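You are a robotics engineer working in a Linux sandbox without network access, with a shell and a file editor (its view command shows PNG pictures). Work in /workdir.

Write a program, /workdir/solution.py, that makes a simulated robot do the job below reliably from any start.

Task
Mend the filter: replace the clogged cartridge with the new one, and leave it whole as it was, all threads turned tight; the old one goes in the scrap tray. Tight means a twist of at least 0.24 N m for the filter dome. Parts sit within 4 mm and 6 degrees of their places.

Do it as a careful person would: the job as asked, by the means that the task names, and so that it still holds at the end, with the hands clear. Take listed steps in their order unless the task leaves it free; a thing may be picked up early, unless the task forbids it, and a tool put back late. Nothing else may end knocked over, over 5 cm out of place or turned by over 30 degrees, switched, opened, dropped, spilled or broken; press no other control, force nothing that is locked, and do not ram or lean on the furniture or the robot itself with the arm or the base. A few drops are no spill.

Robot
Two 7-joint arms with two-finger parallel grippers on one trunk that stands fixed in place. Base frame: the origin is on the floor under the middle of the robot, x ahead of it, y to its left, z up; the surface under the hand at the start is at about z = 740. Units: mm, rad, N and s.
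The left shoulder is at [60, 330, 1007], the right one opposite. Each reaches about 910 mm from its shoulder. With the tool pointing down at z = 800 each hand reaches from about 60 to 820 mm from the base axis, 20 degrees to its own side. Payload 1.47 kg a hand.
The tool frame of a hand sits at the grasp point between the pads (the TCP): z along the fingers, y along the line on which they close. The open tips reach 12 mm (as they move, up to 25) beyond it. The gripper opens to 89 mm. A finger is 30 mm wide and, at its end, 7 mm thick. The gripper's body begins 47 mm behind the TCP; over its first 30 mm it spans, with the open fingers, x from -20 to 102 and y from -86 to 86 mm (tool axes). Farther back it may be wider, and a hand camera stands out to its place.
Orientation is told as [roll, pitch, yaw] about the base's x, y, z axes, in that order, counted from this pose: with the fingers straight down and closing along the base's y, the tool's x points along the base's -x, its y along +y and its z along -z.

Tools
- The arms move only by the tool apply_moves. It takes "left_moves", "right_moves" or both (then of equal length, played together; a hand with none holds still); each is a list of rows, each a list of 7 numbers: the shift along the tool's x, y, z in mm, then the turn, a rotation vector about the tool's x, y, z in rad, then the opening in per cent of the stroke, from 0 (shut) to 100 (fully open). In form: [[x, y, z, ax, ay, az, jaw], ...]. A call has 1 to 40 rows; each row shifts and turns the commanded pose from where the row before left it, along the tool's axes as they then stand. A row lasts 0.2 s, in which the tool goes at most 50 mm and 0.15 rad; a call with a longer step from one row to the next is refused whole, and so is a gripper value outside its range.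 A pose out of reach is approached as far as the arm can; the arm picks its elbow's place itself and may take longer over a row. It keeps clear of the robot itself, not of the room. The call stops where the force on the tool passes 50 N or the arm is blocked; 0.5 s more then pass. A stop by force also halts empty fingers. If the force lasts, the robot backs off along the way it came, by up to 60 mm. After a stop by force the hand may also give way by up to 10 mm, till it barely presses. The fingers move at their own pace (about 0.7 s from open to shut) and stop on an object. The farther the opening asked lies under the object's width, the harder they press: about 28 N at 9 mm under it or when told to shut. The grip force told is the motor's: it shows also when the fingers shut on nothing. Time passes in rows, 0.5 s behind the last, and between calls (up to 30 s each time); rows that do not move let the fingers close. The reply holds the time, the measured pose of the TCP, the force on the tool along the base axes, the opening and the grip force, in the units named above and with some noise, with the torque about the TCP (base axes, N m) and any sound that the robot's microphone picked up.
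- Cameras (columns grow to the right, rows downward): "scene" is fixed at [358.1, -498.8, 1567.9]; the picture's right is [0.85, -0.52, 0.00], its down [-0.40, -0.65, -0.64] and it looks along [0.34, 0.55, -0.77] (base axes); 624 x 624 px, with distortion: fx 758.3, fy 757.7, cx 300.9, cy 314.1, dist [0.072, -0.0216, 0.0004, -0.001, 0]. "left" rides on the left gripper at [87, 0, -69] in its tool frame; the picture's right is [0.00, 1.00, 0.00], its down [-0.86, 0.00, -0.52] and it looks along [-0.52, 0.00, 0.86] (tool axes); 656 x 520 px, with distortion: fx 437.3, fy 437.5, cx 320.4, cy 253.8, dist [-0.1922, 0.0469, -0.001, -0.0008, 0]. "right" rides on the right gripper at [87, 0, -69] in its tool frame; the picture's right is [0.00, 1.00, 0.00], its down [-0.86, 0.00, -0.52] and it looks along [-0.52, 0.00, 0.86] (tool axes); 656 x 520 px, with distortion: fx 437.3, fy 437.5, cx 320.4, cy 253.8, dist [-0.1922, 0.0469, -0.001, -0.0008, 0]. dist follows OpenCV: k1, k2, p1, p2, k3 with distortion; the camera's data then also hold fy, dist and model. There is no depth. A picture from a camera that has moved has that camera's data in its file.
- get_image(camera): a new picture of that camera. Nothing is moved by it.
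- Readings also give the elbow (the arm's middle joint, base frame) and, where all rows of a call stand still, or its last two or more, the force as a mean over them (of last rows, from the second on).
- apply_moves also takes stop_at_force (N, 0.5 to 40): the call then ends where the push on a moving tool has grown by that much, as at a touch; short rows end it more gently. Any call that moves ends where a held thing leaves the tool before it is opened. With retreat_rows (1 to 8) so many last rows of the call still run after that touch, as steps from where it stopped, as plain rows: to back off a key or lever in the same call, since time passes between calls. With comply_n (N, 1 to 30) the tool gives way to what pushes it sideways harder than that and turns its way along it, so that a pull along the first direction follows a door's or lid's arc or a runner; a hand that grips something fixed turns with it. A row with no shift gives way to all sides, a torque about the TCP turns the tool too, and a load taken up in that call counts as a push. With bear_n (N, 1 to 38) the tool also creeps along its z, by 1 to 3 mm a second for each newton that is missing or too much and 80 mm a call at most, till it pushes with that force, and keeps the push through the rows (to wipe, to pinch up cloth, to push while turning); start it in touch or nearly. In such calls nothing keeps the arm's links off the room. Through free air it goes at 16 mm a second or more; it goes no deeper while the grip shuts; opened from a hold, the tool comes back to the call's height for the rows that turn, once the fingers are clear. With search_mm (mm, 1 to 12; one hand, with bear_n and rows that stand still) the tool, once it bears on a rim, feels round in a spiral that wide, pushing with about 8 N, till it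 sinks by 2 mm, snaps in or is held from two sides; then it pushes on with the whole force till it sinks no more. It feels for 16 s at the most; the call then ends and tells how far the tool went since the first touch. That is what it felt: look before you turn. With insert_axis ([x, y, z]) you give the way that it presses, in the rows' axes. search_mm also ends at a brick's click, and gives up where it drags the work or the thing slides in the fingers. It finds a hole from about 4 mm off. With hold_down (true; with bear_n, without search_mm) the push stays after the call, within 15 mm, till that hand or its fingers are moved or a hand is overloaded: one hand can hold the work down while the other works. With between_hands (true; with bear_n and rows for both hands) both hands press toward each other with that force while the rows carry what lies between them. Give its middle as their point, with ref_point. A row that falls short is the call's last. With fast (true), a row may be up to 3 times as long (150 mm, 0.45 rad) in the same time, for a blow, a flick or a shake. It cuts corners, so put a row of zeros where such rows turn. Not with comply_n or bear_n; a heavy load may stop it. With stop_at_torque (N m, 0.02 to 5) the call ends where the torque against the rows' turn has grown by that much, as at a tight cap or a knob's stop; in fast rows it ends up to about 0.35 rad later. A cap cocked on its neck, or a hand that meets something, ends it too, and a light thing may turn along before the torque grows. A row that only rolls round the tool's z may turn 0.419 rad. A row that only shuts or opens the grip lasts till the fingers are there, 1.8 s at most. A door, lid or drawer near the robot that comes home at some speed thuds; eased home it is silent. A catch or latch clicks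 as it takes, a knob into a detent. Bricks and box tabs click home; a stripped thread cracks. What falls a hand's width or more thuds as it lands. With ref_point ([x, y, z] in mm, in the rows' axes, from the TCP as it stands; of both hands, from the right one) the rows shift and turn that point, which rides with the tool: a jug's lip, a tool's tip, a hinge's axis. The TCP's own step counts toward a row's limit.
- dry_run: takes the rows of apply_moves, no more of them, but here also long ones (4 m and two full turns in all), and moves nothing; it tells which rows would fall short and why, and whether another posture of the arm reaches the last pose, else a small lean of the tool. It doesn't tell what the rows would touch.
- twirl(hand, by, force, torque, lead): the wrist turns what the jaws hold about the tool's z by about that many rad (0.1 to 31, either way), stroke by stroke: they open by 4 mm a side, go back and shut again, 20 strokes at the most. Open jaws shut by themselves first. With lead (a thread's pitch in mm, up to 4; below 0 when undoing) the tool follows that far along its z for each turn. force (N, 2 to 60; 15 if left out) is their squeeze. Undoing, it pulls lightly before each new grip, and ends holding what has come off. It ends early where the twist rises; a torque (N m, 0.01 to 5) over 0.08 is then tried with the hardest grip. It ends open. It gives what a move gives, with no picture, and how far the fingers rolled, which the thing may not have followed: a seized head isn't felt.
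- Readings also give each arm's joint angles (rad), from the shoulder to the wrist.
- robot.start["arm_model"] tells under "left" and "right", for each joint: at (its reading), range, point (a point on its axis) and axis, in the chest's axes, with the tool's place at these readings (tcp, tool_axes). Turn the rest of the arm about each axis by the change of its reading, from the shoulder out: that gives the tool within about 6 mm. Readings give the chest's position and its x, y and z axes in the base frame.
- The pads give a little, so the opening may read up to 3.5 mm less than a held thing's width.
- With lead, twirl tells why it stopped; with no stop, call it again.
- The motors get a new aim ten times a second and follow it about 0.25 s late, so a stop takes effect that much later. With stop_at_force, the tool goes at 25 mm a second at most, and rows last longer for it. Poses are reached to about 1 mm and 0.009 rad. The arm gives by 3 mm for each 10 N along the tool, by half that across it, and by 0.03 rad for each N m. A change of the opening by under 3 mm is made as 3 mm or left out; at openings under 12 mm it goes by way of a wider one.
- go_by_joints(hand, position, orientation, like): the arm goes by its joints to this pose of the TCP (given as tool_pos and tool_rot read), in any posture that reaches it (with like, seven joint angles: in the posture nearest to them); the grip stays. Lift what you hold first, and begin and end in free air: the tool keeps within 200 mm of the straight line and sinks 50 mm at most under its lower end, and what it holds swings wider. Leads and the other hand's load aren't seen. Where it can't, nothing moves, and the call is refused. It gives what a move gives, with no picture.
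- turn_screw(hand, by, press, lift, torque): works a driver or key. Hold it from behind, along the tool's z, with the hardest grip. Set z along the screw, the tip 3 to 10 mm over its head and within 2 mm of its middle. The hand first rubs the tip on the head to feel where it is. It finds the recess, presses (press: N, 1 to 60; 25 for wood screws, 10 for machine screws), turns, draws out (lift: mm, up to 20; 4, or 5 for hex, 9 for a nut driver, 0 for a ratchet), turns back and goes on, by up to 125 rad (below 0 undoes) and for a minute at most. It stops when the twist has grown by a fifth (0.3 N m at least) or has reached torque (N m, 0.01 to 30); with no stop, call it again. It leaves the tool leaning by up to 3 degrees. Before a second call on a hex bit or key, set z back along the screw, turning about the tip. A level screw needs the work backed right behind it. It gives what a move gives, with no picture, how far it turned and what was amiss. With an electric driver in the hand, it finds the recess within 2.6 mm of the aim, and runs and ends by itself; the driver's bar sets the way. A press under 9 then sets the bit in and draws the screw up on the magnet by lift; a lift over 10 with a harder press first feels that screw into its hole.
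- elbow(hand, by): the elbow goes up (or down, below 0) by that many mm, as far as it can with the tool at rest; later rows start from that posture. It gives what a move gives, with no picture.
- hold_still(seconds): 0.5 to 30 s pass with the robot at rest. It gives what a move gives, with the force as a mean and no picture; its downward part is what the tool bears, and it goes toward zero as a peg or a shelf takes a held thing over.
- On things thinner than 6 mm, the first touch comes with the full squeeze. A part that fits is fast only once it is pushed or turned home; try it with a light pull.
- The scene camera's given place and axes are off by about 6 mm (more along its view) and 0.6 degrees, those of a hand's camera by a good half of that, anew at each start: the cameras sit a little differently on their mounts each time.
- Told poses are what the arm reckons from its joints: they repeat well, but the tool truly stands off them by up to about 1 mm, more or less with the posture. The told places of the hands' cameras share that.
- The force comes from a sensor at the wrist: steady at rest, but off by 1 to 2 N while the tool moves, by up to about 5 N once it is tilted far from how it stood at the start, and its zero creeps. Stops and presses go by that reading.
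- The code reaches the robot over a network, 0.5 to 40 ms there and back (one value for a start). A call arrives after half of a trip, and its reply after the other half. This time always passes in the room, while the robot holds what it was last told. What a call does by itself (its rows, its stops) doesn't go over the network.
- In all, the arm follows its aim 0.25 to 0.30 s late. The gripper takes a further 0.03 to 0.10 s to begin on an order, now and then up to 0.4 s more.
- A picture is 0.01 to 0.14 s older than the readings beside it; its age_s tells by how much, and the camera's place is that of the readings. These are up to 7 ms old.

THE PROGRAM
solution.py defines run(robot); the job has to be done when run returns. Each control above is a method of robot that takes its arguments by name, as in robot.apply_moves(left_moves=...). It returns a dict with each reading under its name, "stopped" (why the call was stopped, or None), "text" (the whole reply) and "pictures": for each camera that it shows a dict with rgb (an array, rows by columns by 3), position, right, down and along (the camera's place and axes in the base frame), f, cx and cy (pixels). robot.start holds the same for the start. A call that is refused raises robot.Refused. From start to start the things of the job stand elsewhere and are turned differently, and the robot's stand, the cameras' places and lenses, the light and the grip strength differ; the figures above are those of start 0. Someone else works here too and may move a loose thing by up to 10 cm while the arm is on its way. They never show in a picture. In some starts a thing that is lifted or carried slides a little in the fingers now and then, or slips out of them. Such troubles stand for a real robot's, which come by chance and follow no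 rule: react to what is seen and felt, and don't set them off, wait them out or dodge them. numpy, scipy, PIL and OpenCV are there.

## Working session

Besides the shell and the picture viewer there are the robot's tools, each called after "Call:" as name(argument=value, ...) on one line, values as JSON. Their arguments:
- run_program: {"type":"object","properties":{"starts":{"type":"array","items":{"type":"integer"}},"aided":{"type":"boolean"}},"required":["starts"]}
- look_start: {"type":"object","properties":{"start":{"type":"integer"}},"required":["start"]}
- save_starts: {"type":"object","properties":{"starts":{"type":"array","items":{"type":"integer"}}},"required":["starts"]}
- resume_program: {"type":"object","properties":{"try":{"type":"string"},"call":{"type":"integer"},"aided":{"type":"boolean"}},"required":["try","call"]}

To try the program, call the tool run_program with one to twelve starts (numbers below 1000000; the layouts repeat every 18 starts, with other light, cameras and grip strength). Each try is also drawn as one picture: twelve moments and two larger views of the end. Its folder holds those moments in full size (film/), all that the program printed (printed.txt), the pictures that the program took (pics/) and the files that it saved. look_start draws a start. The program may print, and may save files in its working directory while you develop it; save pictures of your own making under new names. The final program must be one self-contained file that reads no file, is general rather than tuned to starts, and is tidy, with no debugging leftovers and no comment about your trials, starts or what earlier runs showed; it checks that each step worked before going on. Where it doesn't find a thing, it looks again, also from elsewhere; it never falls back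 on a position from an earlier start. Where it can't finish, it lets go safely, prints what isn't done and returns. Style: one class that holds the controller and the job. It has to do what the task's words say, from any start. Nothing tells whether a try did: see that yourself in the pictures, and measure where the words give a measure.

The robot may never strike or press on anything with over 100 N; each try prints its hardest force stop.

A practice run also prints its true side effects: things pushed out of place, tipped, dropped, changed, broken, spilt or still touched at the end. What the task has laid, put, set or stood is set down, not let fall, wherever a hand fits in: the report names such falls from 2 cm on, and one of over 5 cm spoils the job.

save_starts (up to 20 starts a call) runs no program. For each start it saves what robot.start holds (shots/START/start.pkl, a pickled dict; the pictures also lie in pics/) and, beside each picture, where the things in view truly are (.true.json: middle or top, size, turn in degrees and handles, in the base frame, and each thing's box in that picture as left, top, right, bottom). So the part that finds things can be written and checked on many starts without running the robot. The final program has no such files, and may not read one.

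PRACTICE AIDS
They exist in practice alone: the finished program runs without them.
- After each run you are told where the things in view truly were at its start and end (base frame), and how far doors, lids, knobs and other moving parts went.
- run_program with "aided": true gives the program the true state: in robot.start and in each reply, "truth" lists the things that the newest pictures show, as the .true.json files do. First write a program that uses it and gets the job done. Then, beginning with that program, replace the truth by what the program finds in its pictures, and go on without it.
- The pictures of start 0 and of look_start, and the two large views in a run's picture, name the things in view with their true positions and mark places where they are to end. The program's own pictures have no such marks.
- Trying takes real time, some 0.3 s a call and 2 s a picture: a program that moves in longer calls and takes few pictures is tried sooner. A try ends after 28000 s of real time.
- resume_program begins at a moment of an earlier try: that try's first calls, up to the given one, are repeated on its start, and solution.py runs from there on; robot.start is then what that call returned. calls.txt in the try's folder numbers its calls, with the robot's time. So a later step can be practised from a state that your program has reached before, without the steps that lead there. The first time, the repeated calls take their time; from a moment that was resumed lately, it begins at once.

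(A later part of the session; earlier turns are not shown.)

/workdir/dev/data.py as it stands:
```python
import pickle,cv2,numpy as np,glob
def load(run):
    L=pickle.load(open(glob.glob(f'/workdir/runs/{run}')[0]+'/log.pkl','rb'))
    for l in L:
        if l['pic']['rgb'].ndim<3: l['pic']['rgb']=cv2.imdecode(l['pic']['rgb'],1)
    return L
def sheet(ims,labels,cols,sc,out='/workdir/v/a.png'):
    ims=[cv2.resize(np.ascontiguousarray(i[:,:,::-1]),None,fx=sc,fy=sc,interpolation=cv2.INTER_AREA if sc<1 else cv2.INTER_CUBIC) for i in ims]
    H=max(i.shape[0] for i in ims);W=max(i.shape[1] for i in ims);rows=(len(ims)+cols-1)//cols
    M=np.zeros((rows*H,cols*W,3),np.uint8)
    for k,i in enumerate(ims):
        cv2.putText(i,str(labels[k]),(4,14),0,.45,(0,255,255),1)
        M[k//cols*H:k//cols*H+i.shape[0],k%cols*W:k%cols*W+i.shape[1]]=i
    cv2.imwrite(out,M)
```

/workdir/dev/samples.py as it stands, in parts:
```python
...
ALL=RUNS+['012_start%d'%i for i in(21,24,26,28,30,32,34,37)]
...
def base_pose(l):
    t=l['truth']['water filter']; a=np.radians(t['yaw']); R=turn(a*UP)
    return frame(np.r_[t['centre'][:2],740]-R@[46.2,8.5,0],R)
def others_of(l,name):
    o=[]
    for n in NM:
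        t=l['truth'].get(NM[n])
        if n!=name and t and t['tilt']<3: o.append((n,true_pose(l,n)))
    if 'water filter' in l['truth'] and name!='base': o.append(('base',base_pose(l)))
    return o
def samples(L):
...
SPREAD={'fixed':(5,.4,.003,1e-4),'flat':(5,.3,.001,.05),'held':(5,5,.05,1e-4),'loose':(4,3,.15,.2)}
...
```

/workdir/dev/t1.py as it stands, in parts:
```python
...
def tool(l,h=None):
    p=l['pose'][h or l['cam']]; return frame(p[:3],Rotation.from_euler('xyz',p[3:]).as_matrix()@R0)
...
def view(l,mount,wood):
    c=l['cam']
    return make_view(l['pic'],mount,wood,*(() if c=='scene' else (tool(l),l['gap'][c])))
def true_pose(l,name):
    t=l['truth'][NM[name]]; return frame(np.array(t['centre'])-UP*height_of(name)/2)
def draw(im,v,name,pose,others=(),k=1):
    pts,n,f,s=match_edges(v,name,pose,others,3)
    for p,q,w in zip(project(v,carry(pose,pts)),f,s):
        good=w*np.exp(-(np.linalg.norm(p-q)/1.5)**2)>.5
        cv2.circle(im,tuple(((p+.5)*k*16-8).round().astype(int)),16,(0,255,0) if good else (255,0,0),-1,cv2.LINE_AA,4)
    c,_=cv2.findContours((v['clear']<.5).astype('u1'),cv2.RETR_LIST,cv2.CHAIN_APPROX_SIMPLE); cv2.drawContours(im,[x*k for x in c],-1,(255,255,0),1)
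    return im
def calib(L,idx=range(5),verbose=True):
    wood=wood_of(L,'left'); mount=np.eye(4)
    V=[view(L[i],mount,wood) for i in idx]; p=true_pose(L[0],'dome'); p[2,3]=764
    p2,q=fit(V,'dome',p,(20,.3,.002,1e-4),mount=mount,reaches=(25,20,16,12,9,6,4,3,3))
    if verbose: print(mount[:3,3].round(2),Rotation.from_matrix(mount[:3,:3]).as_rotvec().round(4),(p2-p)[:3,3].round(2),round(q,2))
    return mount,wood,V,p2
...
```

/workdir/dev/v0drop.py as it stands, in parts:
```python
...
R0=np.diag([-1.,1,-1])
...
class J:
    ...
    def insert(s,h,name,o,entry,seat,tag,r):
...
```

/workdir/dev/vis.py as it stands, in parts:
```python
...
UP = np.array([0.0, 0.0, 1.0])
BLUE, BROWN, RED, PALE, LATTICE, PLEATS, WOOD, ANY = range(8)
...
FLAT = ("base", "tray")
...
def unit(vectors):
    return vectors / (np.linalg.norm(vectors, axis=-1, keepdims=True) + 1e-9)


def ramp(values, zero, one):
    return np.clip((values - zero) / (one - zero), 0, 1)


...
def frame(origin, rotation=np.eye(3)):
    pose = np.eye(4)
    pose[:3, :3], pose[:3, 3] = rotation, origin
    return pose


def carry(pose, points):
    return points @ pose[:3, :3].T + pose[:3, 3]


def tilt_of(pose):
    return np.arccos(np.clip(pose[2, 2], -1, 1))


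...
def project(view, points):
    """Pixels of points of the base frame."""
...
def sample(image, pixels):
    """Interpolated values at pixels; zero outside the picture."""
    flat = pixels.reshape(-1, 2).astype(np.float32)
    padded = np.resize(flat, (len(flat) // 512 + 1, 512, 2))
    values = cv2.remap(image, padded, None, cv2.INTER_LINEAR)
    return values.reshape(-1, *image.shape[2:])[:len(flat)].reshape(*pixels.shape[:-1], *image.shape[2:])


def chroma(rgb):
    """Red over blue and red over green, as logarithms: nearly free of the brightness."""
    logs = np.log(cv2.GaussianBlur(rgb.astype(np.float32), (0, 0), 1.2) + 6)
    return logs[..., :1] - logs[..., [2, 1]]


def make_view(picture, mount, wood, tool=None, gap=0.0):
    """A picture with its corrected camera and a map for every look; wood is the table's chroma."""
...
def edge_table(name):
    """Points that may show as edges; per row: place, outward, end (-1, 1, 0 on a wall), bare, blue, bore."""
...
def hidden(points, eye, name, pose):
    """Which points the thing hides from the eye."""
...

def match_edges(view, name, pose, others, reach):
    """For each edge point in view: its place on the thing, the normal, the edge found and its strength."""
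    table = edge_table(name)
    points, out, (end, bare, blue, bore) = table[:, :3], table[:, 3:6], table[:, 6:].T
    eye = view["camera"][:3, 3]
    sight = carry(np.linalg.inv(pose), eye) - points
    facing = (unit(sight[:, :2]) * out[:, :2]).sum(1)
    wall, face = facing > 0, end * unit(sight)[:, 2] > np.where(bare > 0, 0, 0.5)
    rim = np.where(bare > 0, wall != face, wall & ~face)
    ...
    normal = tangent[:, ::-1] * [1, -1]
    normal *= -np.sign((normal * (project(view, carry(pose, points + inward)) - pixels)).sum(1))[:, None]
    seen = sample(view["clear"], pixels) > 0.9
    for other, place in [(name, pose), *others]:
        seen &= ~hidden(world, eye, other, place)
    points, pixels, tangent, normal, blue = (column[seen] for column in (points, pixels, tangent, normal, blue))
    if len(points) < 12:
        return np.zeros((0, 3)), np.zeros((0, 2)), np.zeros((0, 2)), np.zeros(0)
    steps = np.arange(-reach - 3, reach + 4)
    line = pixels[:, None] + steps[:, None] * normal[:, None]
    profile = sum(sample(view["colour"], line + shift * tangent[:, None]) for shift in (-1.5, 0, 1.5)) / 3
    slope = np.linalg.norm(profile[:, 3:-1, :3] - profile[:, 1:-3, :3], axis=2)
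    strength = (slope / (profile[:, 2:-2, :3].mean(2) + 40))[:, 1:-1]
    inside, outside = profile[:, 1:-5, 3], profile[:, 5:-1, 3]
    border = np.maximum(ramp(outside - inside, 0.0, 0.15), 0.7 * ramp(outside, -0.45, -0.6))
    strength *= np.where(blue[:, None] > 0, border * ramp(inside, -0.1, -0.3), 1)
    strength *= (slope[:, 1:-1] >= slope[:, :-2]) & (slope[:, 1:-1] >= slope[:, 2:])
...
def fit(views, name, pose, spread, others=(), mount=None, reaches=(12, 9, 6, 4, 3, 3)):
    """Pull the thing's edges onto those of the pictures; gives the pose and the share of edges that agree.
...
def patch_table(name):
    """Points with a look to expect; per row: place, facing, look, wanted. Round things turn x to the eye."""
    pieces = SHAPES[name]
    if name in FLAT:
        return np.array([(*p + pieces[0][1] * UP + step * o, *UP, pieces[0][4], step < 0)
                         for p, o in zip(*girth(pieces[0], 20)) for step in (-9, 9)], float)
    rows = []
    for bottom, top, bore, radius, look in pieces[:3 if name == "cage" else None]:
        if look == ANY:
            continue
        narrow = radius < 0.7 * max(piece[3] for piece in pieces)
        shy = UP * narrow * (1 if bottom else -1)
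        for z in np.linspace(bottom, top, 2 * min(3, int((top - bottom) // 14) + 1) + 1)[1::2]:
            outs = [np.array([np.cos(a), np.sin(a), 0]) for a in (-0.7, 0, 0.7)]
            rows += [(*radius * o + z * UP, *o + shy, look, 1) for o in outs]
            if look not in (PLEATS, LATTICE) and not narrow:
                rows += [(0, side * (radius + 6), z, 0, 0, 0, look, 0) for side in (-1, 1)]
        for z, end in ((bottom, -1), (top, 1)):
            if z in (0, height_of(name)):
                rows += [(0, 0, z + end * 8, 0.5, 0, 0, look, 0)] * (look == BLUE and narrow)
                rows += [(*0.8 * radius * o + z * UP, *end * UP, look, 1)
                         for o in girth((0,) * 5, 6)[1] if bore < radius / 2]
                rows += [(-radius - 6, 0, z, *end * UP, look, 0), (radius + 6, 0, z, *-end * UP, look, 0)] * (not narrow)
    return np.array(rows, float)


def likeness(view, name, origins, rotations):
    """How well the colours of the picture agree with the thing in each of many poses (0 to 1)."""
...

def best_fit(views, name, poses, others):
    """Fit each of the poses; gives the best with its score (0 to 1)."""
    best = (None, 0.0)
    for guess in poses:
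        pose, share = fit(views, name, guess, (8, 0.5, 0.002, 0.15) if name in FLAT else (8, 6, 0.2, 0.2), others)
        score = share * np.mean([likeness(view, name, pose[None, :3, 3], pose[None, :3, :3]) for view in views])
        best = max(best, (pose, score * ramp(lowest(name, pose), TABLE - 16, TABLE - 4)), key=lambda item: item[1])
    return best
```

View /workdir/start0/pics/000_scene.png

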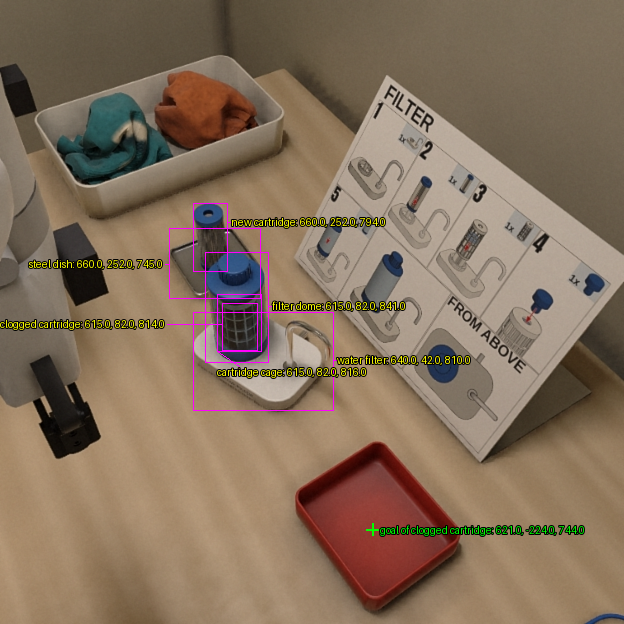

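```bash
cd /workdir && cat dev/kin.py; ls runs; python3 - <<'E'
import sys; sys.path.insert(0,'dev')
from data import *
L=load('010_start2')
print([(i,l['tag'],l['cam']) for i,l in enumerate(L)])
idx=[i for i,l in enumerate(L) if l['tag'] in ('survey','cage_hover','cage_pre','cage_lift','cage_low','cage_parked','cage2_hover','cage2_over','cage2_in','tray','new_over','dome3_low')]
sheet([L[i]['pic']['rgb'] for i in idx],[L[i]['tag'] for i in idx],4,.6)
E
```

```text
import numpy as np, pickle
from scipy.spatial.transform import Rotation as Rot
from scipy.optimize import least_squares
R0=np.diag([-1.,1,-1])
def rot(yaw=0,pitch=0,roll=0): return Rot.from_euler('xyz',[roll,pitch,yaw]).as_matrix()@R0
class Arm:
    def __init__(s,start,h):
        m=start['arm_model'][h]
        s.at=np.array(m['at']); s.rng=np.array(m['range']); s.pt=np.array(m['point'])+start['chest position']; s.ax=np.array(m['axis'],float)
        s.ax/=np.linalg.norm(s.ax,axis=1)[:,None]
        s.tcp=np.array(m['tcp'])+start['chest position']; s.R=np.array(m['tool_axes']).T
    def fk(s,q):
        R=np.eye(3); t=np.zeros(3)
        Rs=Rot.from_rotvec(s.ax*(q-s.at)[:,None]).as_matrix()
        for i in range(7):
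            t=t+R@(s.pt[i]-Rs[i]@s.pt[i]); R=R@Rs[i]
        return R@s.tcp+t, R@s.R
    def ik(s,p,R,q0):
        def f(q):
            a,b=s.fk(q)
            return np.r_[a-p,300*Rot.from_matrix(b@R.T).as_rotvec(),0.05*(q-q0)]
        r=least_squares(f,np.clip(q0,s.rng[:,0]+1e-3,s.rng[:,1]-1e-3),bounds=s.rng.T)
        return r.x,np.linalg.norm(r.fun[:6])
if __name__=='__main__':
    st=pickle.load(open('shots/0/start.pkl','rb'))
    a=Arm(st,'left')
    for pitch in [0,-0.2,-0.4]:
      for z in [780,860,905,960,1030,1060]:
        lo,hi=500,900
        for _ in range(9):
            m=(lo+hi)/2
            q,e=a.ik(np.array([60+m*np.cos(-.4),330+m*np.sin(-.4),z]),rot(-.4+0.,pitch),np.array([.4,-1.2,0,.8,0,1.2,-2.9]))
            if e<.5: lo=m;qq=q
            else: hi=m
        print(pitch,z,round(lo),qq.round(2))
002_start0
003_start0
004_start0
005_start0
006_start0
007_start0
008_start1
008_start9
009_start9
010_start11
010_start13
010_start15
010_start17
010_start2
010_start4
010_start5
010_start7
011_start11
012_start21
012_start24
012_start26
012_start28
012_start30
012_start32
012_start34
012_start37
[(0, 'survey', 'left'), (1, 'cal0', 'left'), (2, 'cal1', 'left'), (3, 'cal2', 'left'), (4, 'cal3', 'left'), (5, 'dome_hover', 'left'), (6, 'dome_pre', 'left'), (7, 'dome_off', 'left'), (8, 'dome_lift', 'left'), (9, 'dome_carry', 'left'), (10, 'dome_low', 'left'), (11, 'dome_parked', 'left'), (12, 'cage_hover', 'left'), (13, 'cage_pre', 'left'), (14, 'cage_lift', 'left'), (15, 'cage_carry', 'left'), (16, 'cage_low', 'left'), (17, 'cage_parked', 'left'), (18, 'old_hover', 'left'), (19, 'old_pre', 'left'), (20, 'old_lift', 'left'), (21, 'old_carry', 'left'), (22, 'old_low', 'left'), (23, 'old_parked', 'left'), (24, 'tray', 'right'), (25, 'old2_hover', 'right'), (26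, 'old2_pre', 'right'), (27, 'old2_lift', 'right'), (28, 'old2_carry', 'right'), (29, 'old2_low', 'right'), (30, 'old2_parked', 'right'), (31, 'socket', 'left'), (32, 'new_hover', 'left'), (33, 'new_pre', 'left'), (34, 'new_lift', 'left'), (35, 'new_side', 'left'), (36, 'new_over', 'left'), (37, 'new_seated', 'left'), (38, 'new_in', 'left'), (39, 'cage2_hover', 'left'), (40, 'cage2_pre', 'left'), (41, 'cage2_lift', 'left'), (42, 'cage2_side', 'left'), (43, 'cage2_over', 'left'), (44, 'cage2_seated', 'left'), (45, 'cage2_in', 'left'), (46, 'dome3_hover', 'left'), (47, 'dome3_pre', 'left'), (48, 'dome3_lift', 'left'), (49, 'dome3_side', 'left'), (50, 'dome3_over', 'left'), (51, 'dome3_low', 'left'), (52, 'dome3_seated', 'left'), (53, 'end', 'left')]
```

View /workdir/v/a.png

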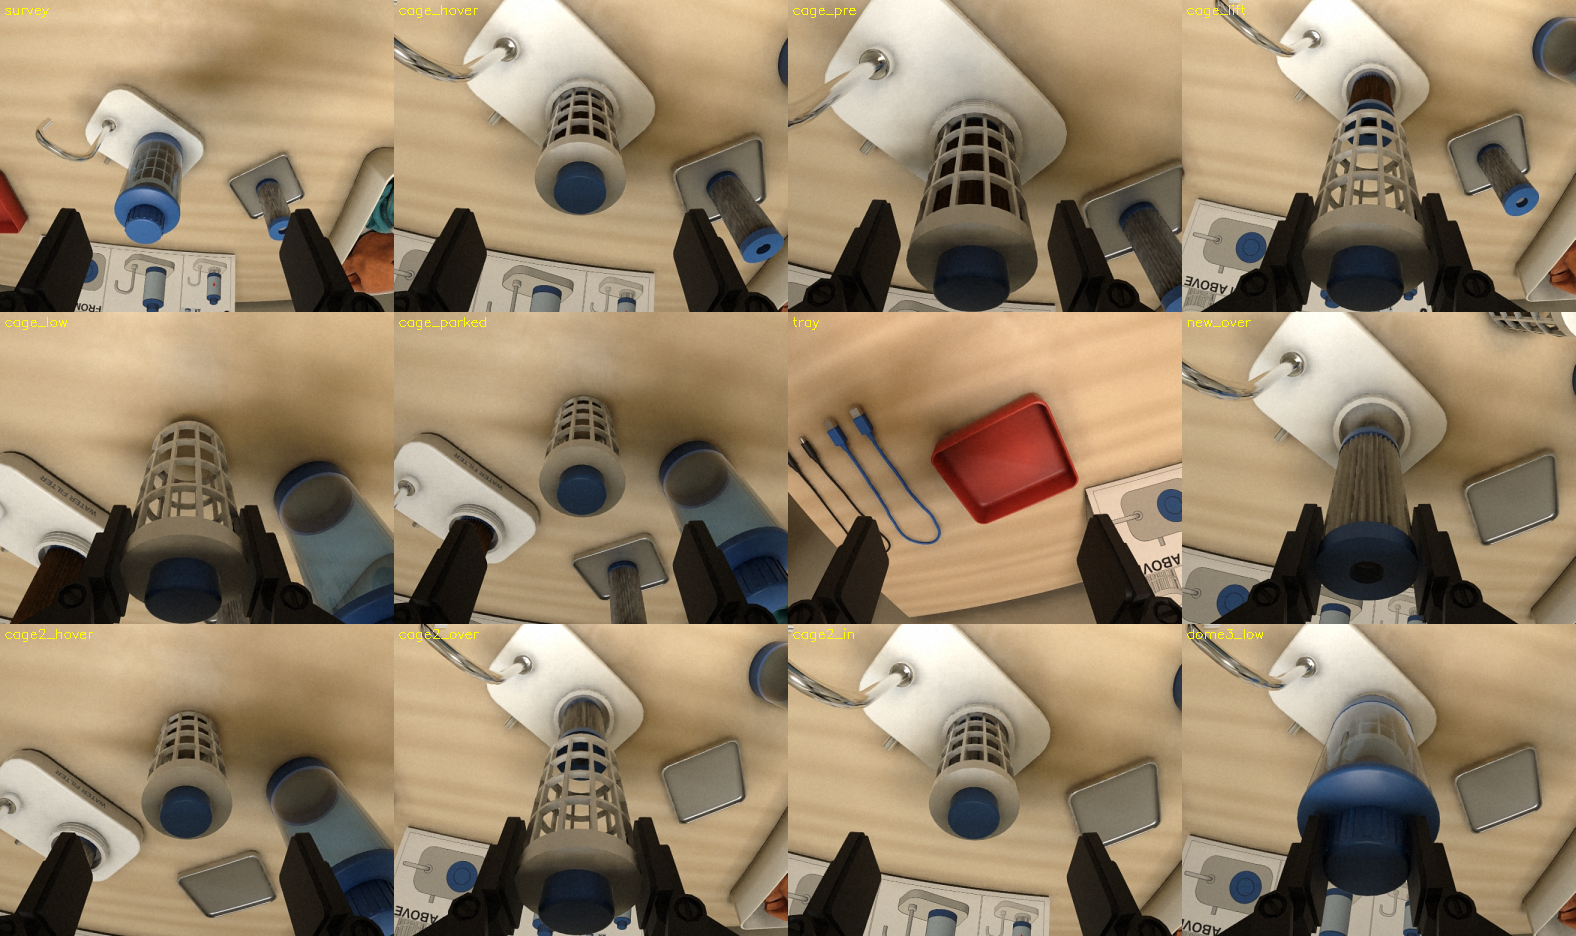

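```bash
cd /workdir/dev && cat t2.py | head -30; cat > t9.py <<'E'
from samples import *
ims=[];lab=[]
for r in ['010_start2','010_start13','008_start9']:
    L=load(r); S=samples(L); mount,wood,V,pd=calib(L,S[0][1],False)
    for n,idx,kind in S:
        l=L[idx[0]]
        if n!='cage' or l['tag'] not in('cage_low','cage_parked'): continue
        v=view(l,mount,wood); o=others_of(l,n); p,q=fit([v],n,true_pose(l,n),SPREAD[kind],o)
        c=likeness(v,n,p[None,:3,3],p[None,:3,:3])[0]
        ims+=[draw(l['pic']['rgb'].copy(),v,n,p,o)[100:,150:520],(np.dstack([v['looks'][PALE],v['looks'][LATTICE],v['looks'][BLUE]])*255).astype('u1')[100:,150:520]]; lab+=['%s %.2f %.2f'%(l['tag'],q,c),'']
sheet(ims,lab,4,1)
E
python3 t9.py
```

```text
from t1 import *
def lying(c,tilt,az): return turn(tilt*np.array([-np.sin(az),np.cos(az),0]))
def best_pose(V,l,name,others=()):
    t=l['truth'][NM[name]]; best=None
    for az in np.arange(0,6.28,.26):
        p=frame(t['centre'],lying(0,np.radians(t['tilt']),az))@frame(-UP*height_of(name)/2)
        p,q=fit(V,name,p,(3,2,.15,.2),others,reaches=(12,8,5,3))
        if best is None or q>best[1]: best=(p,q)
    return best
if __name__=='__main__':
  ims=[];lab=[]
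  for run,name,tag in [('012_start28','dome','cage'),('012_start30','dome','dome'),('012_start28','cage','cage'),('012_start24','cage','cage'),('012_start28','new cartridge','new'),('012_start24','old cartridge','clogged')]:
    L=load(run); mount,wood,V,p=calib(L,[i for i,l in enumerate(L) if l['tag'][:3] in('sur','cal')])
    ls=[l for l in L if l['tag'].startswith('close') and tag in l['tag']]; V=[view(l,mount,wood) for l in ls]
    p,q=best_pose(V,ls[0],name)
    k=int(np.argmin([abs(unit(v['camera'][:3,3]-middle_of(name,p))@p[:3,2]) for v in V])); v=V[k]
    side=unit(np.cross(p[:3,2],v['camera'][:3,3]-p[:3,3]))
    Z,S=np.meshgrid(np.arange(-15,165,.2),np.arange(-42,42,.2))
    uv=project(v,p[:3,3]+Z[...,None]*p[:3,2]+S[...,None]*side).astype('f4'); im=cv2.remap(ls[k]['pic']['rgb'],uv,None,cv2.INTER_CUBIC)
    for z in range(0,165,10):
        for s in range(-40,41,10): cv2.circle(im,((z+15)*5,(s+42)*5),3 if z%50==0 else 1,(255,0,0),-1)
    ims.append(im);lab.append(f'{run} {q:.2f}')
  sheet(ims,lab,2,1)
```

View /workdir/v/a.png

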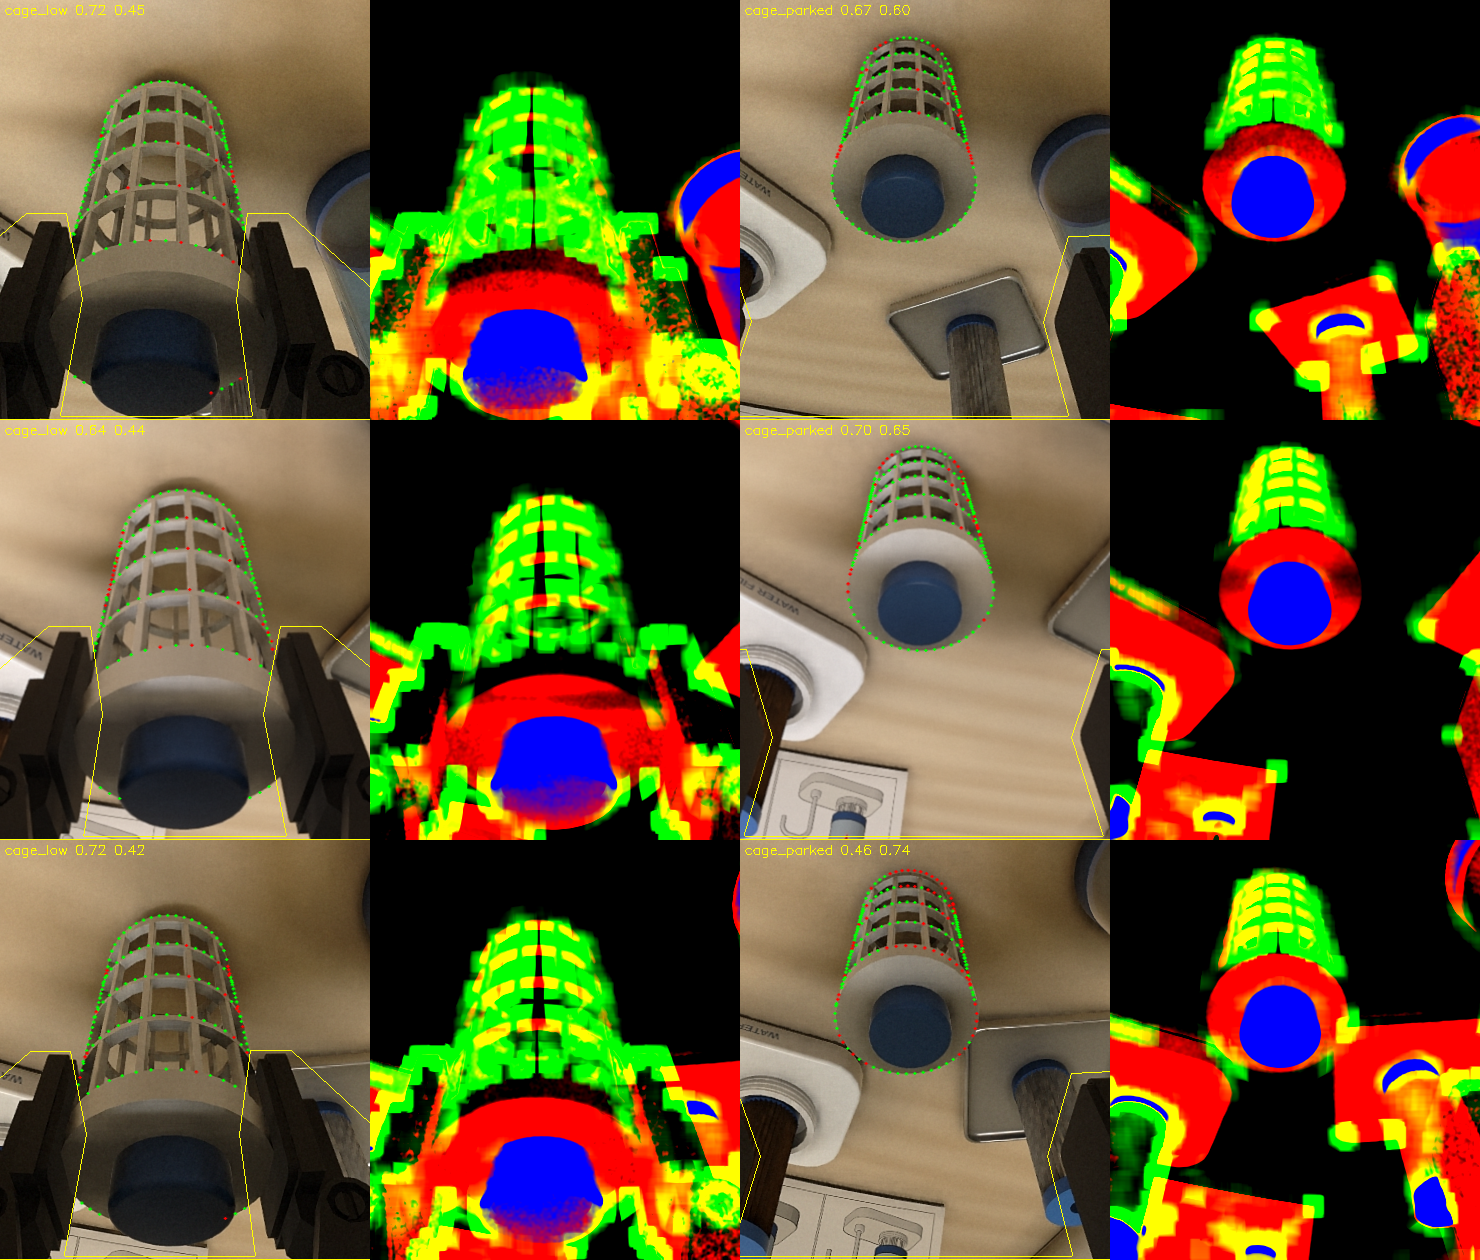

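```bash
cd /workdir/dev && python3 - <<'E'
s=open('vis.py').read()
old=s[s.index('def match_edges'):s.index('    steps = np.arange(-reach - 3')]
new='''def edges_in_view(view, name, pose, others):
    """For each edge point in view: its place on the thing, its pixel, the outward normal and whether it is blue."""
    table = edge_table(name)
    points, out, (end, bare, blue, bore) = table[:, :3], table[:, 3:6], table[:, 6:].T
    eye = view["camera"][:3, 3]
    sight = carry(np.linalg.inv(pose), eye) - points
    facing = (unit(sight[:, :2]) * out[:, :2]).sum(1)
    wall, face = facing > 0, end * unit(sight)[:, 2] > np.where(bare > 0, 0, 0.5)
    rim = np.where(bare > 0, wall != face, wall & ~face)
    keep = np.where(end == 0, np.abs(facing) < 0.066, np.where(bore > 0, face, rim))
    if name in FLAT:
        keep = (keep | face) & (end > 0)
    points, out, end, blue, wall = (column[keep] for column in (points, out, end, blue, wall))
    along = np.where(end[:, None] == 0, UP, np.cross(UP, out))
    inward = np.where((wall & (end != 0))[:, None], -end[:, None] * UP, -out)
    world = carry(pose, points)
    pixels = project(view, world)
    normal = unit(project(view, carry(pose, points + along)) - pixels)[:, ::-1] * [1, -1]
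    normal *= -np.sign((normal * (project(view, carry(pose, points + inward)) - pixels)).sum(1))[:, None]
    seen = sample(view["clear"], pixels) > 0.9
    for other, place in [(name, pose), *others]:
        seen &= ~hidden(world, eye, other, place)
    return points[seen], pixels[seen], normal[seen], blue[seen]


def slide(views, name, pose, others, span):
    """The shifts of the pose, within span (x, y, z), that lay its edges on the most contrast; the best three."""
    shifts = np.stack(np.meshgrid(*[np.arange(-half, half + 0.1, 1.5) for half in span]), -1).reshape(-1, 3)
    votes = np.zeros(len(shifts))
    for view in views:
        points, _, normal, blue = edges_in_view(view, name, pose, others)
        if len(points) > 12:
            pixels = project(view, carry(pose, points) + shifts[:, None])
            inside, outside = (sample(view["colour"], pixels + step * normal) for step in (-3, 3))
            contrast = np.linalg.norm((inside - outside)[..., :3], axis=-1) / (inside[..., :3].mean(-1) + 40)
            votes += (ramp(contrast, 0.05, 0.25) * np.where(blue > 0, ramp(inside[..., 3], -0.1, -0.3), 1)).sum(1)
    chosen = []
    for _ in range(3 if votes.any() else 0):
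        chosen.append(shifts[np.argmax(votes)])
        votes[np.linalg.norm(shifts - chosen[-1], axis=1) < 3] = 0
    return [frame(shift) @ pose for shift in chosen]


def match_edges(view, name, pose, others, reach):
    """For each edge point in view: its place on the thing, the normal, the edge found and its strength."""
    points, pixels, normal, blue = edges_in_view(view, name, pose, others)
    if len(points) < 12:
        return np.zeros((0, 3)), np.zeros((0, 2)), np.zeros((0, 2)), np.zeros(0)
    tangent = normal[:, ::-1] * [1, -1]
'''
s=s.replace(old,new)
s=s.replace("""        for z in np.linspace(bottom, top, 2 * min(3, int((top - bottom) // 14) + 1) + 1)[1::2]:
""","""        for z in np.linspace(bottom, top, 2 * min(3, int((top - bottom) // 14) + 1) * (look != PALE) + 1)[1::2]:
""")
s=s.replace('''def best_fit(views, name, poses, others):''','''def best_fit(views, name, poses, others, spread=(8, 6, 0.2, 0.2), reaches=(12, 9, 6, 4, 3, 3)):''')
s=s.replace('''(8, 0.5, 0.002, 0.15) if name in FLAT else (8, 6, 0.2, 0.2), others)''','''(8, 0.5, 0.002, 0.15) if name in FLAT else spread, others,
                          reaches=reaches)''')
open('vis.py','w').write(s)
E
cat > t7.py <<'E'
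from samples import *
rng=np.random.default_rng(0); Q={}
def track(v,n,p,o,kind):
    return best_fit([v],n,slide([v],n,p,o,(9,9,0) if kind!='held' else (4.5,4.5,6)),o,(4,1,.01,.01) if kind!='held' else (4,4,.06,.01),(7,5,4,3,3))
t0=time.time();N=0
for r in ALL[::2]:
    L=load(r); S=samples(L); mount,wood,V,pd=calib(L,S[0][1],False)
    for n,idx,kind in S:
        if len(idx)>1: continue
        l=L[idx[0]]; v=view(l,mount,wood); o=others_of(l,n); p0=base_pose(l) if n=='base' else true_pose(l,n)
        p,q=track(v,n,p0,o,kind); c=likeness(v,n,p[None,:3,3],p[None,:3,:3])[0]
        a=rng.uniform(0,6.3); d=np.array([np.cos(a),np.sin(a),0 if kind!='held' else rng.choice([-1,1])])
        res=[q,c,np.degrees(tilt_of(p)),abs((p-p0)[2,3])]
        for k in (3,6,25):
            p2,q2=track(v,n,frame(k*d*(.7 if kind=='held' else 1))@p0,o,kind); ok=p2 is not None and np.linalg.norm((p2-p)[:3,3])<1.5
            res+=[ok, 0 if ok else q2]
        Q.setdefault((n,kind),[]).append(res);N+=4
np.set_printoptions(linewidth=200,suppress=True,precision=2)
for k,v in Q.items():
    v=np.array(v,float); print(k,len(v),'q',np.percentile(v[:,0],[0,10,50]),'c',np.percentile(v[:,1],[0,50]),'tilt,dz',v[:,2:4].max(0),'conv',v[:,[4,6,8]].mean(0),'false',v[:,[5,7,9]].max(0))
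print((time.time()-t0)/N)
E
python3 t7.py
```

```text
('dome', 'held') 28 q [0.49 0.52 0.59] c [0.68 0.74] tilt,dz [1.98 1.42] conv [1. 1. 0.] false [0.   0.   0.21]
('dome', 'fixed') 18 q [0.43 0.46 0.53] c [0.71 0.81] tilt,dz [1.59 1.11] conv [1. 1. 0.] false [0.   0.   0.09]
('cage', 'fixed') 30 q [0.18 0.22 0.38] c [0.29 0.56] tilt,dz [1.45 0.74] conv [1. 1. 0.] false [0.   0.   0.17]
('stopper', 'fixed') 29 q [0.46 0.6  0.86] c [0.68 1.  ] tilt,dz [0.23 0.78] conv [1. 1. 0.] false [0.   0.   0.13]
('cage', 'held') 29 q [0.26 0.27 0.34] c [0.36 0.52] tilt,dz [1.69 7.96] conv [0.72 0.79 0.  ] false [0.42 0.39 0.37]
('old cartridge', 'fixed') 13 q [0.7  0.7  0.74] c [0.85 0.88] tilt,dz [1.44 0.74] conv [1. 1. 0.] false [0.   0.   0.09]
('base', 'flat') 15 q [0.44 0.49 0.62] c [0.61 0.81] tilt,dz [0.07 0.63] conv [1. 1. 0.] false [0.   0.   0.18]
('old cartridge', 'held') 13 q [0.65 0.66 0.7 ] c [0.74 0.79] tilt,dz [1.71 0.64] conv [1. 1. 0.] false [0.   0.   0.16]
('new cartridge', 'fixed') 16 q [0.67 0.7  0.75] c [0.88 0.95] tilt,dz [1.47 0.71] conv [1. 1. 0.] false [0.   0.   0.12]
('new cartridge', 'held') 16 q [0.57 0.64 0.69] c [0.72 0.83] tilt,dz [1.66 0.67] conv [1. 1. 0.] false [0.   0.   0.15]
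0.07324423306230185
```

```bash
cd /workdir/dev && cat > t9.py <<'E'
from samples import *
ims=[];lab=[]
np.set_printoptions(linewidth=200,suppress=True,precision=2)
for r in ALL[::2]:
    L=load(r); S=samples(L); mount,wood,V,pd=calib(L,S[0][1],False)
    for n,idx,kind in S:
        l=L[idx[0]]
        if n!='cage' or kind!='held': continue
        v=view(l,mount,wood); o=others_of(l,n); p0=true_pose(l,n); out=[]
        for g in slide([v],n,p0,o,(4.5,4.5,6)):
            p,q=fit([v],n,g,(4,4,.06,.01),o,reaches=(7,5,4,3,3)); c=likeness(v,n,p[None,:3,3],p[None,:3,:3])[0]
            out.append((q*c,p,q,c,g))
        print(r,l['tag'],[ ((g-p0)[:3,3].round(0).tolist(),(p-p0)[:3,3].round(1).tolist(),round(q,2),round(c,2)) for _,p,q,c,g in out])
        _,p,q,c,g=max(out,key=lambda x:x[0])
        if abs((p-p0)[2,3])>2: ims.append(draw(l['pic']['rgb'].copy(),v,n,p,o)[100:,150:520]); lab.append('%s %.2f %.2f'%(l['tag'],q,c))
sheet(ims[:8],lab,4,1)
E
python3 t9.py | sed 's/np.float64//g'
```

```text
010_start2 cage_lift [([0.0, 0.0, 2.0], [0.3, 0.9, 0.2], (0.76), (0.42)), ([2.0, 2.0, -2.0], [0.3, 0.9, 0.1], (0.76), (0.42)), ([3.0, 0.0, -6.0], [2.0, 0.9, -4.5], (0.42), (0.54))]
010_start2 cage_carry [([0.0, 0.0, 0.0], [0.4, 0.8, 0.0], (0.69), (0.5)), ([3.0, 0.0, -3.0], [0.4, 0.8, -0.0], (0.68), (0.5)), ([4.0, 3.0, -6.0], [5.3, 3.3, -6.3], (0.42), (0.59))]
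010_start2 cage_low [([0.0, 0.0, 0.0], [-0.2, 0.6, -0.4], (0.72), (0.54)), ([2.0, 0.0, -3.0], [-0.2, 0.6, -0.4], (0.72), (0.54)), ([3.0, 2.0, 6.0], [3.3, 2.4, 4.3], (0.44), (0.65))]
010_start2 cage2_lift [([0.0, 2.0, 0.0], [0.1, 0.7, -0.5], (0.66), (0.48)), ([2.0, 2.0, -3.0], [0.1, 0.7, -0.6], (0.66), (0.48)), ([3.0, 3.0, -6.0], [3.5, 2.5, -8.1], (0.45), (0.65))]
010_start2 cage2_side [([0.0, 2.0, 0.0], [-0.2, 0.7, -0.3], (0.68), (0.4)), ([4.0, 0.0, -6.0], [5.5, -0.6, -8.6], (0.51), (0.34)), ([0.0, 2.0, -3.0], [0.3, 0.9, -1.5], (0.48), (0.43))]
010_start2 cage2_over [([2.0, 2.0, -2.0], [0.0, 0.9, 0.1], (0.74), (0.51)), ([-2.0, 2.0, 2.0], [0.0, 0.9, 0.2], (0.75), (0.51)), ([2.0, 2.0, -4.0], [0.7, 0.9, -1.2], (0.52), (0.53))]
010_start5 cage_lift [([3.0, 2.0, -6.0], [1.7, -0.5, -0.3], (0.57), (0.44)), ([3.0, 2.0, 2.0], [1.7, -0.5, 0.3], (0.57), (0.52)), ([3.0, 2.0, -3.0], [1.8, -0.2, -0.2], (0.58), (0.46))]
010_start11 cage_lift [([0.0, -2.0, 0.0], [-0.3, -1.1, -0.0], (0.74), (0.36)), ([2.0, -2.0, -3.0], [-0.3, -1.1, -0.1], (0.74), (0.36)), ([3.0, -2.0, -6.0], [1.2, -2.0, -4.9], (0.58), (0.44))]
010_start11 cage_carry [([3.0, -2.0, -4.0], [1.0, -1.6, -3.1], (0.58), (0.6)), ([2.0, -2.0, -2.0], [-0.1, -0.9, 0.4], (0.67), (0.62)), ([0.0, -2.0, 2.0], [-0.1, -0.9, 0.5], (0.67), (0.62))]
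010_start11 cage_low [([0.0, -2.0, 0.0], [-0.6, -0.7, 0.4], (0.7), (0.64)), ([3.0, -2.0, -3.0], [0.7, -1.5, -3.1], (0.58), (0.63)), ([3.0, -2.0, -6.0], [0.9, -1.5, -4.5], (0.58), (0.64))]
010_start11 cage2_lift [([-2.0, -2.0, 2.0], [-0.8, -0.9, 0.2], (0.62), (0.64)), ([0.0, -2.0, -2.0], [-0.8, -0.9, 0.1], (0.62), (0.64)), ([-2.0, -2.0, 4.0], [-0.7, -0.9, 3.1], (0.58), (0.75))]
010_start11 cage2_side [([-2.0, -2.0, 2.0], [-1.1, -0.6, -0.1], (0.6), (0.52)), ([3.0, -2.0, -4.0], [1.5, -2.1, -5.7], (0.51), (0.54)), ([0.0, 0.0, -2.0], [-1.1, -0.6, -0.2], (0.6), (0.52))]
010_start11 cage2_over [([-2.0, -2.0, 3.0], [-1.2, -0.8, 0.8], (0.71), (0.39)), ([0.0, -2.0, 0.0], [-1.2, -0.8, 0.7], (0.71), (0.39)), ([4.0, 0.0, -4.0], [5.9, 0.5, -3.5], (0.45), (0.38))]
010_start15 cage_lift [([-2.0, 0.0, 0.0], [-1.1, -0.3, -1.1], (0.68), (0.62)), ([2.0, 0.0, -6.0], [-0.7, -0.3, -3.0], (0.66), (0.64)), ([0.0, 0.0, -3.0], [-1.1, -0.3, -1.1], (0.68), (0.63))]
010_start15 cage_carry [([3.0, -2.0, -6.0], [0.4, -0.9, -4.6], (0.54), (0.7)), ([0.0, -2.0, -2.0], [-0.4, -0.8, -1.4], (0.5), (0.66)), ([-2.0, 0.0, 3.0], [-1.3, -0.5, 0.2], (0.47), (0.63))]
010_start15 cage_low [([-2.0, 0.0, 0.0], [-1.2, 0.5, -1.1], (0.64), (0.65)), ([0.0, 0.0, -3.0], [-1.2, 0.5, -1.2], (0.64), (0.65)), ([3.0, 2.0, -6.0], [-0.0, 0.3, -5.0], (0.62), (0.69))]
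010_start15 cage2_lift [([0.0, 0.0, 0.0], [-1.2, -0.0, -0.5], (0.63), (0.66)), ([3.0, 0.0, -6.0], [-0.3, -0.2, -4.0], (0.56), (0.73)), ([-3.0, 0.0, 6.0], [-0.8, 0.1, 3.0], (0.53), (0.58))]
010_start15 cage2_side [([0.0, 0.0, -2.0], [-1.2, 0.1, -0.9], (0.68), (0.61)), ([-2.0, 0.0, 2.0], [-1.3, 0.1, -0.8], (0.68), (0.61)), ([3.0, -2.0, -4.0], [1.0, -0.4, -1.3], (0.48), (0.59))]
010_start15 cage2_over [([-2.0, 0.0, 0.0], [-1.6, -0.4, -0.9], (0.72), (0.48)), ([0.0, 0.0, -3.0], [-1.6, -0.4, -0.9], (0.72), (0.48)), ([2.0, 0.0, -6.0], [-1.1, -0.4, -2.8], (0.67), (0.5))]
008_start9 cage_lift [([4.0, 2.0, 3.0], [4.8, 0.7, 3.2], (0.45), (0.62)), ([-2.0, 0.0, 0.0], [0.2, 0.6, 0.2], (0.7), (0.57)), ([2.0, 0.0, -3.0], [2.8, 0.3, -6.6], (0.43), (0.62))]
008_start9 cage_carry [([2.0, 2.0, -4.0], [1.1, 0.6, -0.4], (0.62), (0.51)), ([4.0, 2.0, -6.0], [4.8, 0.3, -7.4], (0.5), (0.6)), ([2.0, 2.0, -2.0], [1.0, 0.6, -0.4], (0.62), (0.51))]
008_start9 cage_low [([0.0, 2.0, -2.0], [0.8, 1.2, -0.6], (0.72), (0.55)), ([2.0, 2.0, -4.0], [0.9, 1.2, -0.7], (0.71), (0.55)), ([4.0, 2.0, -6.0], [4.5, 0.7, -9.2], (0.47), (0.71))]
008_start9 cage2_lift [([2.0, 2.0, -4.0], [0.5, 0.4, -0.5], (0.66), (0.52)), ([4.0, 4.0, -3.0], [4.0, 3.8, -2.6], (0.43), (0.61)), ([2.0, 0.0, -2.0], [4.0, -0.1, -6.6], (0.52), (0.58))]
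008_start9 cage2_side [([2.0, 2.0, -4.0], [0.7, 0.7, -0.1], (0.66), (0.49)), ([0.0, 2.0, -2.0], [0.7, 0.7, 0.0], (0.66), (0.49)), ([4.0, 4.0, -3.0], [5.4, 4.7, -2.5], (0.31), (0.58))]
008_start9 cage2_over [([-2.0, 0.0, 0.0], [0.8, 0.0, 0.1], (0.7), (0.38)), ([3.0, 0.0, 6.0], [4.5, 0.1, 5.4], (0.37), (0.44)), ([0.0, 0.0, -4.0], [2.0, 0.5, -2.5], (0.4), (0.31))]
012_start21 cage_lift [([0.0, 0.0, 0.0], [-0.1, 0.2, -0.3], (0.7), (0.4)), ([2.0, 0.0, 6.0], [-0.4, 0.2, 8.0], (0.45), (0.63)), ([2.0, 0.0, -3.0], [-0.1, 0.2, -0.4], (0.7), (0.4))]
012_start26 cage_lift [([2.0, -2.0, 0.0], [0.4, -0.8, 0.5], (0.65), (0.45)), ([0.0, -2.0, -3.0], [2.1, -0.1, -3.6], (0.37), (0.43)), ([3.0, 0.0, -3.0], [2.0, -0.1, -4.6], (0.52), (0.55))]
012_start30 cage_lift [([0.0, 2.0, 0.0], [-0.5, 1.6, -0.2], (0.68), (0.38)), ([2.0, 0.0, -3.0], [-0.4, 1.6, -0.2], (0.67), (0.38)), ([3.0, 0.0, -6.0], [0.8, 0.9, -4.2], (0.52), (0.45))]
012_start34 cage_lift [([0.0, 0.0, 0.0], [1.0, 0.2, -0.8], (0.69), (0.6)), ([3.0, 0.0, -3.0], [1.0, 0.2, -0.8], (0.68), (0.6)), ([4.0, -2.0, -6.0], [2.5, -0.7, -5.5], (0.55), (0.63))]
```

View /workdir/v/a.png

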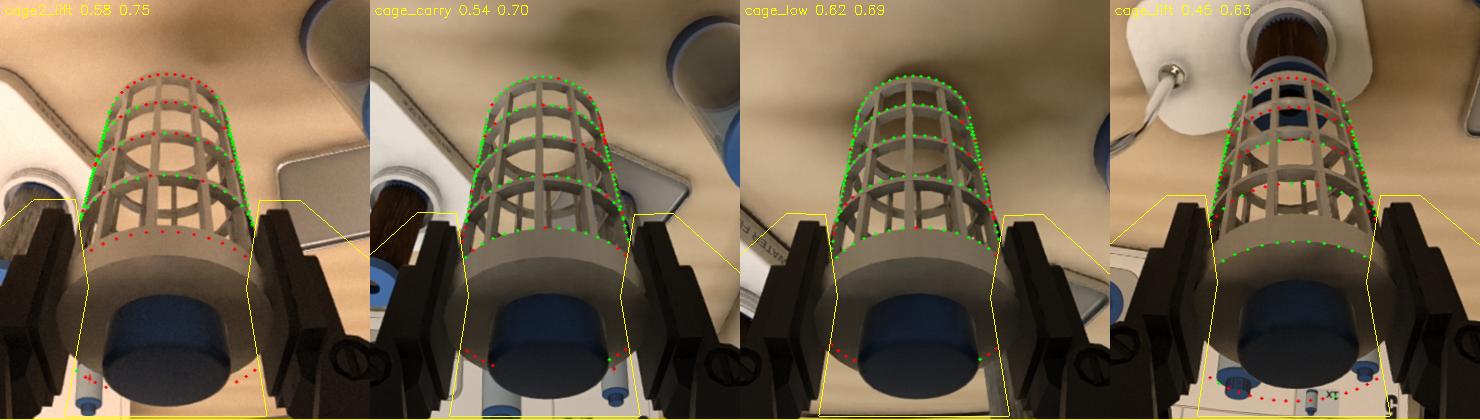

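```bash
cd /workdir/dev
sed -n '/def job/,$p' v0drop.py | grep -n -i -B3 -A8 close | head -50; cat > t10.py <<'E'
from samples import *
import pickle
G=np.stack(np.meshgrid(np.arange(150,1000,5.),np.arange(-700,701,5.),indexing='ij'),-1); P=np.dstack([G,np.full(G.shape[:2],740.)])
mid=(np.abs(G[...,1])<350)&(G[...,0]>330)&(G[...,0]<700)
ims=[];lab=[]
for r in ALL[:10]:
    L=load(r); s=int(r.split('start')[1]); st=pickle.load(open(f'../shots/{s}/start.pkl','rb'))
    print(s,st['chest position'],st['left_tool_pos'],st['right_tool_pos'],end=' ')
    items=[(c,p,None if c=='scene' else frame(st[c+'_tool_pos'],Rotation.from_euler('xyz',st[c+'_tool_rot']).as_matrix()@R0),89) for c,p in st['pictures'].items()]
    items+=[(l['cam'],l['pic'],tool(l),l['gap'][l['cam']]) for l in L if l['tag'][:3] in('sur','cal','tra')]
    tint={}; votes=np.zeros((2,)+G.shape[:2])
    for c,p,t,g in items:
        v=make_view(p,np.eye(4),0,t,g); px=project(v,P); vis_=sample(v['clear'],px)>.9
        tint.setdefault(c,[]).append(np.median(sample(chroma(p['rgb']),px[vis_&mid]),0))
        v=make_view(p,np.eye(4),np.median(tint[c],0),t,g); w=sample(v['looks'][WOOD],px)>.6
        votes[0]+=vis_; votes[1]+=vis_&w
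    print({c:np.round(np.array(t)[:,0],2).tolist() for c,t in tint.items()})
    im=np.dstack([(votes[1]>0)*255,(votes[1]>=np.maximum(1,.4*votes[0]))*255,(votes[0]==0)*255]).astype('u1')[::-1,::-1]
    ims.append(im); lab.append(s)
sheet(ims,lab,3,1.8)
E
python3 t10.py
```

```text
38-            if p[2]<700 or np.linalg.norm(p[:2]-SH[h][:2])>690 or p[1]<c[1]-120: print('skip',n); continue
39-            for k,yaw in enumerate([.5,1.9]):
40-                yaw+=s.bearing(h,p); u=np.array([np.cos(yaw),np.sin(yaw)])
41:                s.move(h,np.r_[p[:2]-10*u,max(930,p[2]+110)],[0,0,yaw],step=45); s.pic(h,'close '+n)
42-        s.move(h,np.r_[400,330,1080],[0,0,.5],step=45)
43-        print('FINAL',{n.split()[0]:(s.truth[n]['centre'],s.truth[n]['tilt']) for n in [D,C,O,N,'sealing stopper','water filter']})
44-def run(robot):
45-    j=J(robot)
46-    try: j.job(); print('RESULT done')
47-    except Stop as e: print('RESULT stop',e)
48-    finally:
49-        for l in j.log: l['pic']['rgb']=cv2.imencode('.png',l['pic']['rgb'])[1]
2 [-0.3, 0.1, 1007.0] [408.7, 218.1, 1058.9] [384.4, -75.1, 1085.2] {'scene': [0.4000000059604645], 'right': [0.46000000834465027, 0.47999998927116394], 'left': [0.3700000047683716, 0.3700000047683716, 0.3700000047683716, 0.3799999952316284, 0.3700000047683716, 0.36000001430511475]}
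4 [-0.1, 0.1, 1007.1] [356.1, 162.4, 1135.7] [363.3, -147.1, 1111.7] {'scene': [0.3199999928474426], 'right': [0.38999998569488525, 0.4000000059604645], 'left': [0.3499999940395355, 0.36000001430511475, 0.36000001430511475, 0.36000001430511475, 0.36000001430511475, 0.3499999940395355]}
5 [-0.1, -0.2, 1006.9] [344.8, 186.3, 1132.5] [377.7, -106.3, 1109.8] {'scene': [0.3199999928474426], 'right': [0.3499999940395355], 'left': [0.36000001430511475, 0.36000001430511475, 0.36000001430511475, 0.3700000047683716, 0.3700000047683716, 0.36000001430511475]}
7 [-0.0, 0.1, 1007.0] [375.7, 110.0, 1129.8] [427.5, -178.4, 1066.2] {'scene': [0.38999998569488525], 'right': [0.25, 0.25], 'left': [0.38999998569488525, 0.4000000059604645, 0.4000000059604645, 0.38999998569488525, 0.38999998569488525, 0.38999998569488525]}
11 [0.1, -0.0, 1007.0] [364.8, 142.2, 1088.3] [427.5, -177.1, 1054.8] {'scene': [0.4300000071525574], 'right': [0.36000001430511475, 0.3700000047683716], 'left': [0.5, 0.5, 0.5099999904632568, 0.5, 0.5099999904632568, 0.5]}
13 [-0.0, -0.0, 1007.0] [366.8, 282.2, 1087.8] [453.1, -92.9, 1031.4] {'scene': [0.46000000834465027], 'right': [0.41999998688697815, 0.4399999976158142], 'left': [0.33000001311302185, 0.3400000035762787, 0.3199999928474426, 0.33000001311302185, 0.33000001311302185, 0.3499999940395355]}
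15 [-0.0, -0.3, 1007.2] [435.7, 154.5, 1069.4] [370.2, -128.1, 1135.7] {'scene': [0.3199999928474426], 'right': [0.38999998569488525, 0.4000000059604645], 'left': [0.36000001430511475, 0.3700000047683716, 0.36000001430511475, 0.3700000047683716, 0.3700000047683716, 0.3499999940395355]}
17 [-0.1, 0.1, 1007.0] [377.0, 104.6, 1082.4] [364.3, -142.4, 1112.4] {'scene': [0.4399999976158142], 'right': [0.4699999988079071, 0.5], 'left': [0.49000000953674316, 0.49000000953674316, 0.5, 0.49000000953674316, 0.49000000953674316, 0.5]}
9 [0.1, -0.0, 1007.1] [357.5, 294.4, 1126.6] [388.9, -48.9, 1091.0] Traceback (most recent call last):
  File "/workdir/dev/t10.py", line 10, in <module>
    items+=[(l['cam'],l['pic'],tool(l),l['gap'][l['cam']]) for l in L if l['tag'][:3] in('sur','cal','tra')]
                               ~~~~^^^
  File "/workdir/dev/t1.py", line 7, in tool
    p=l['pose'][h or l['cam']]; return frame(p[:3],Rotation.from_euler('xyz',p[3:]).as_matrix()@R0)
      ~~~~~~~~~^^^^^^^^^^^^^^^
KeyError: 'scene'
```

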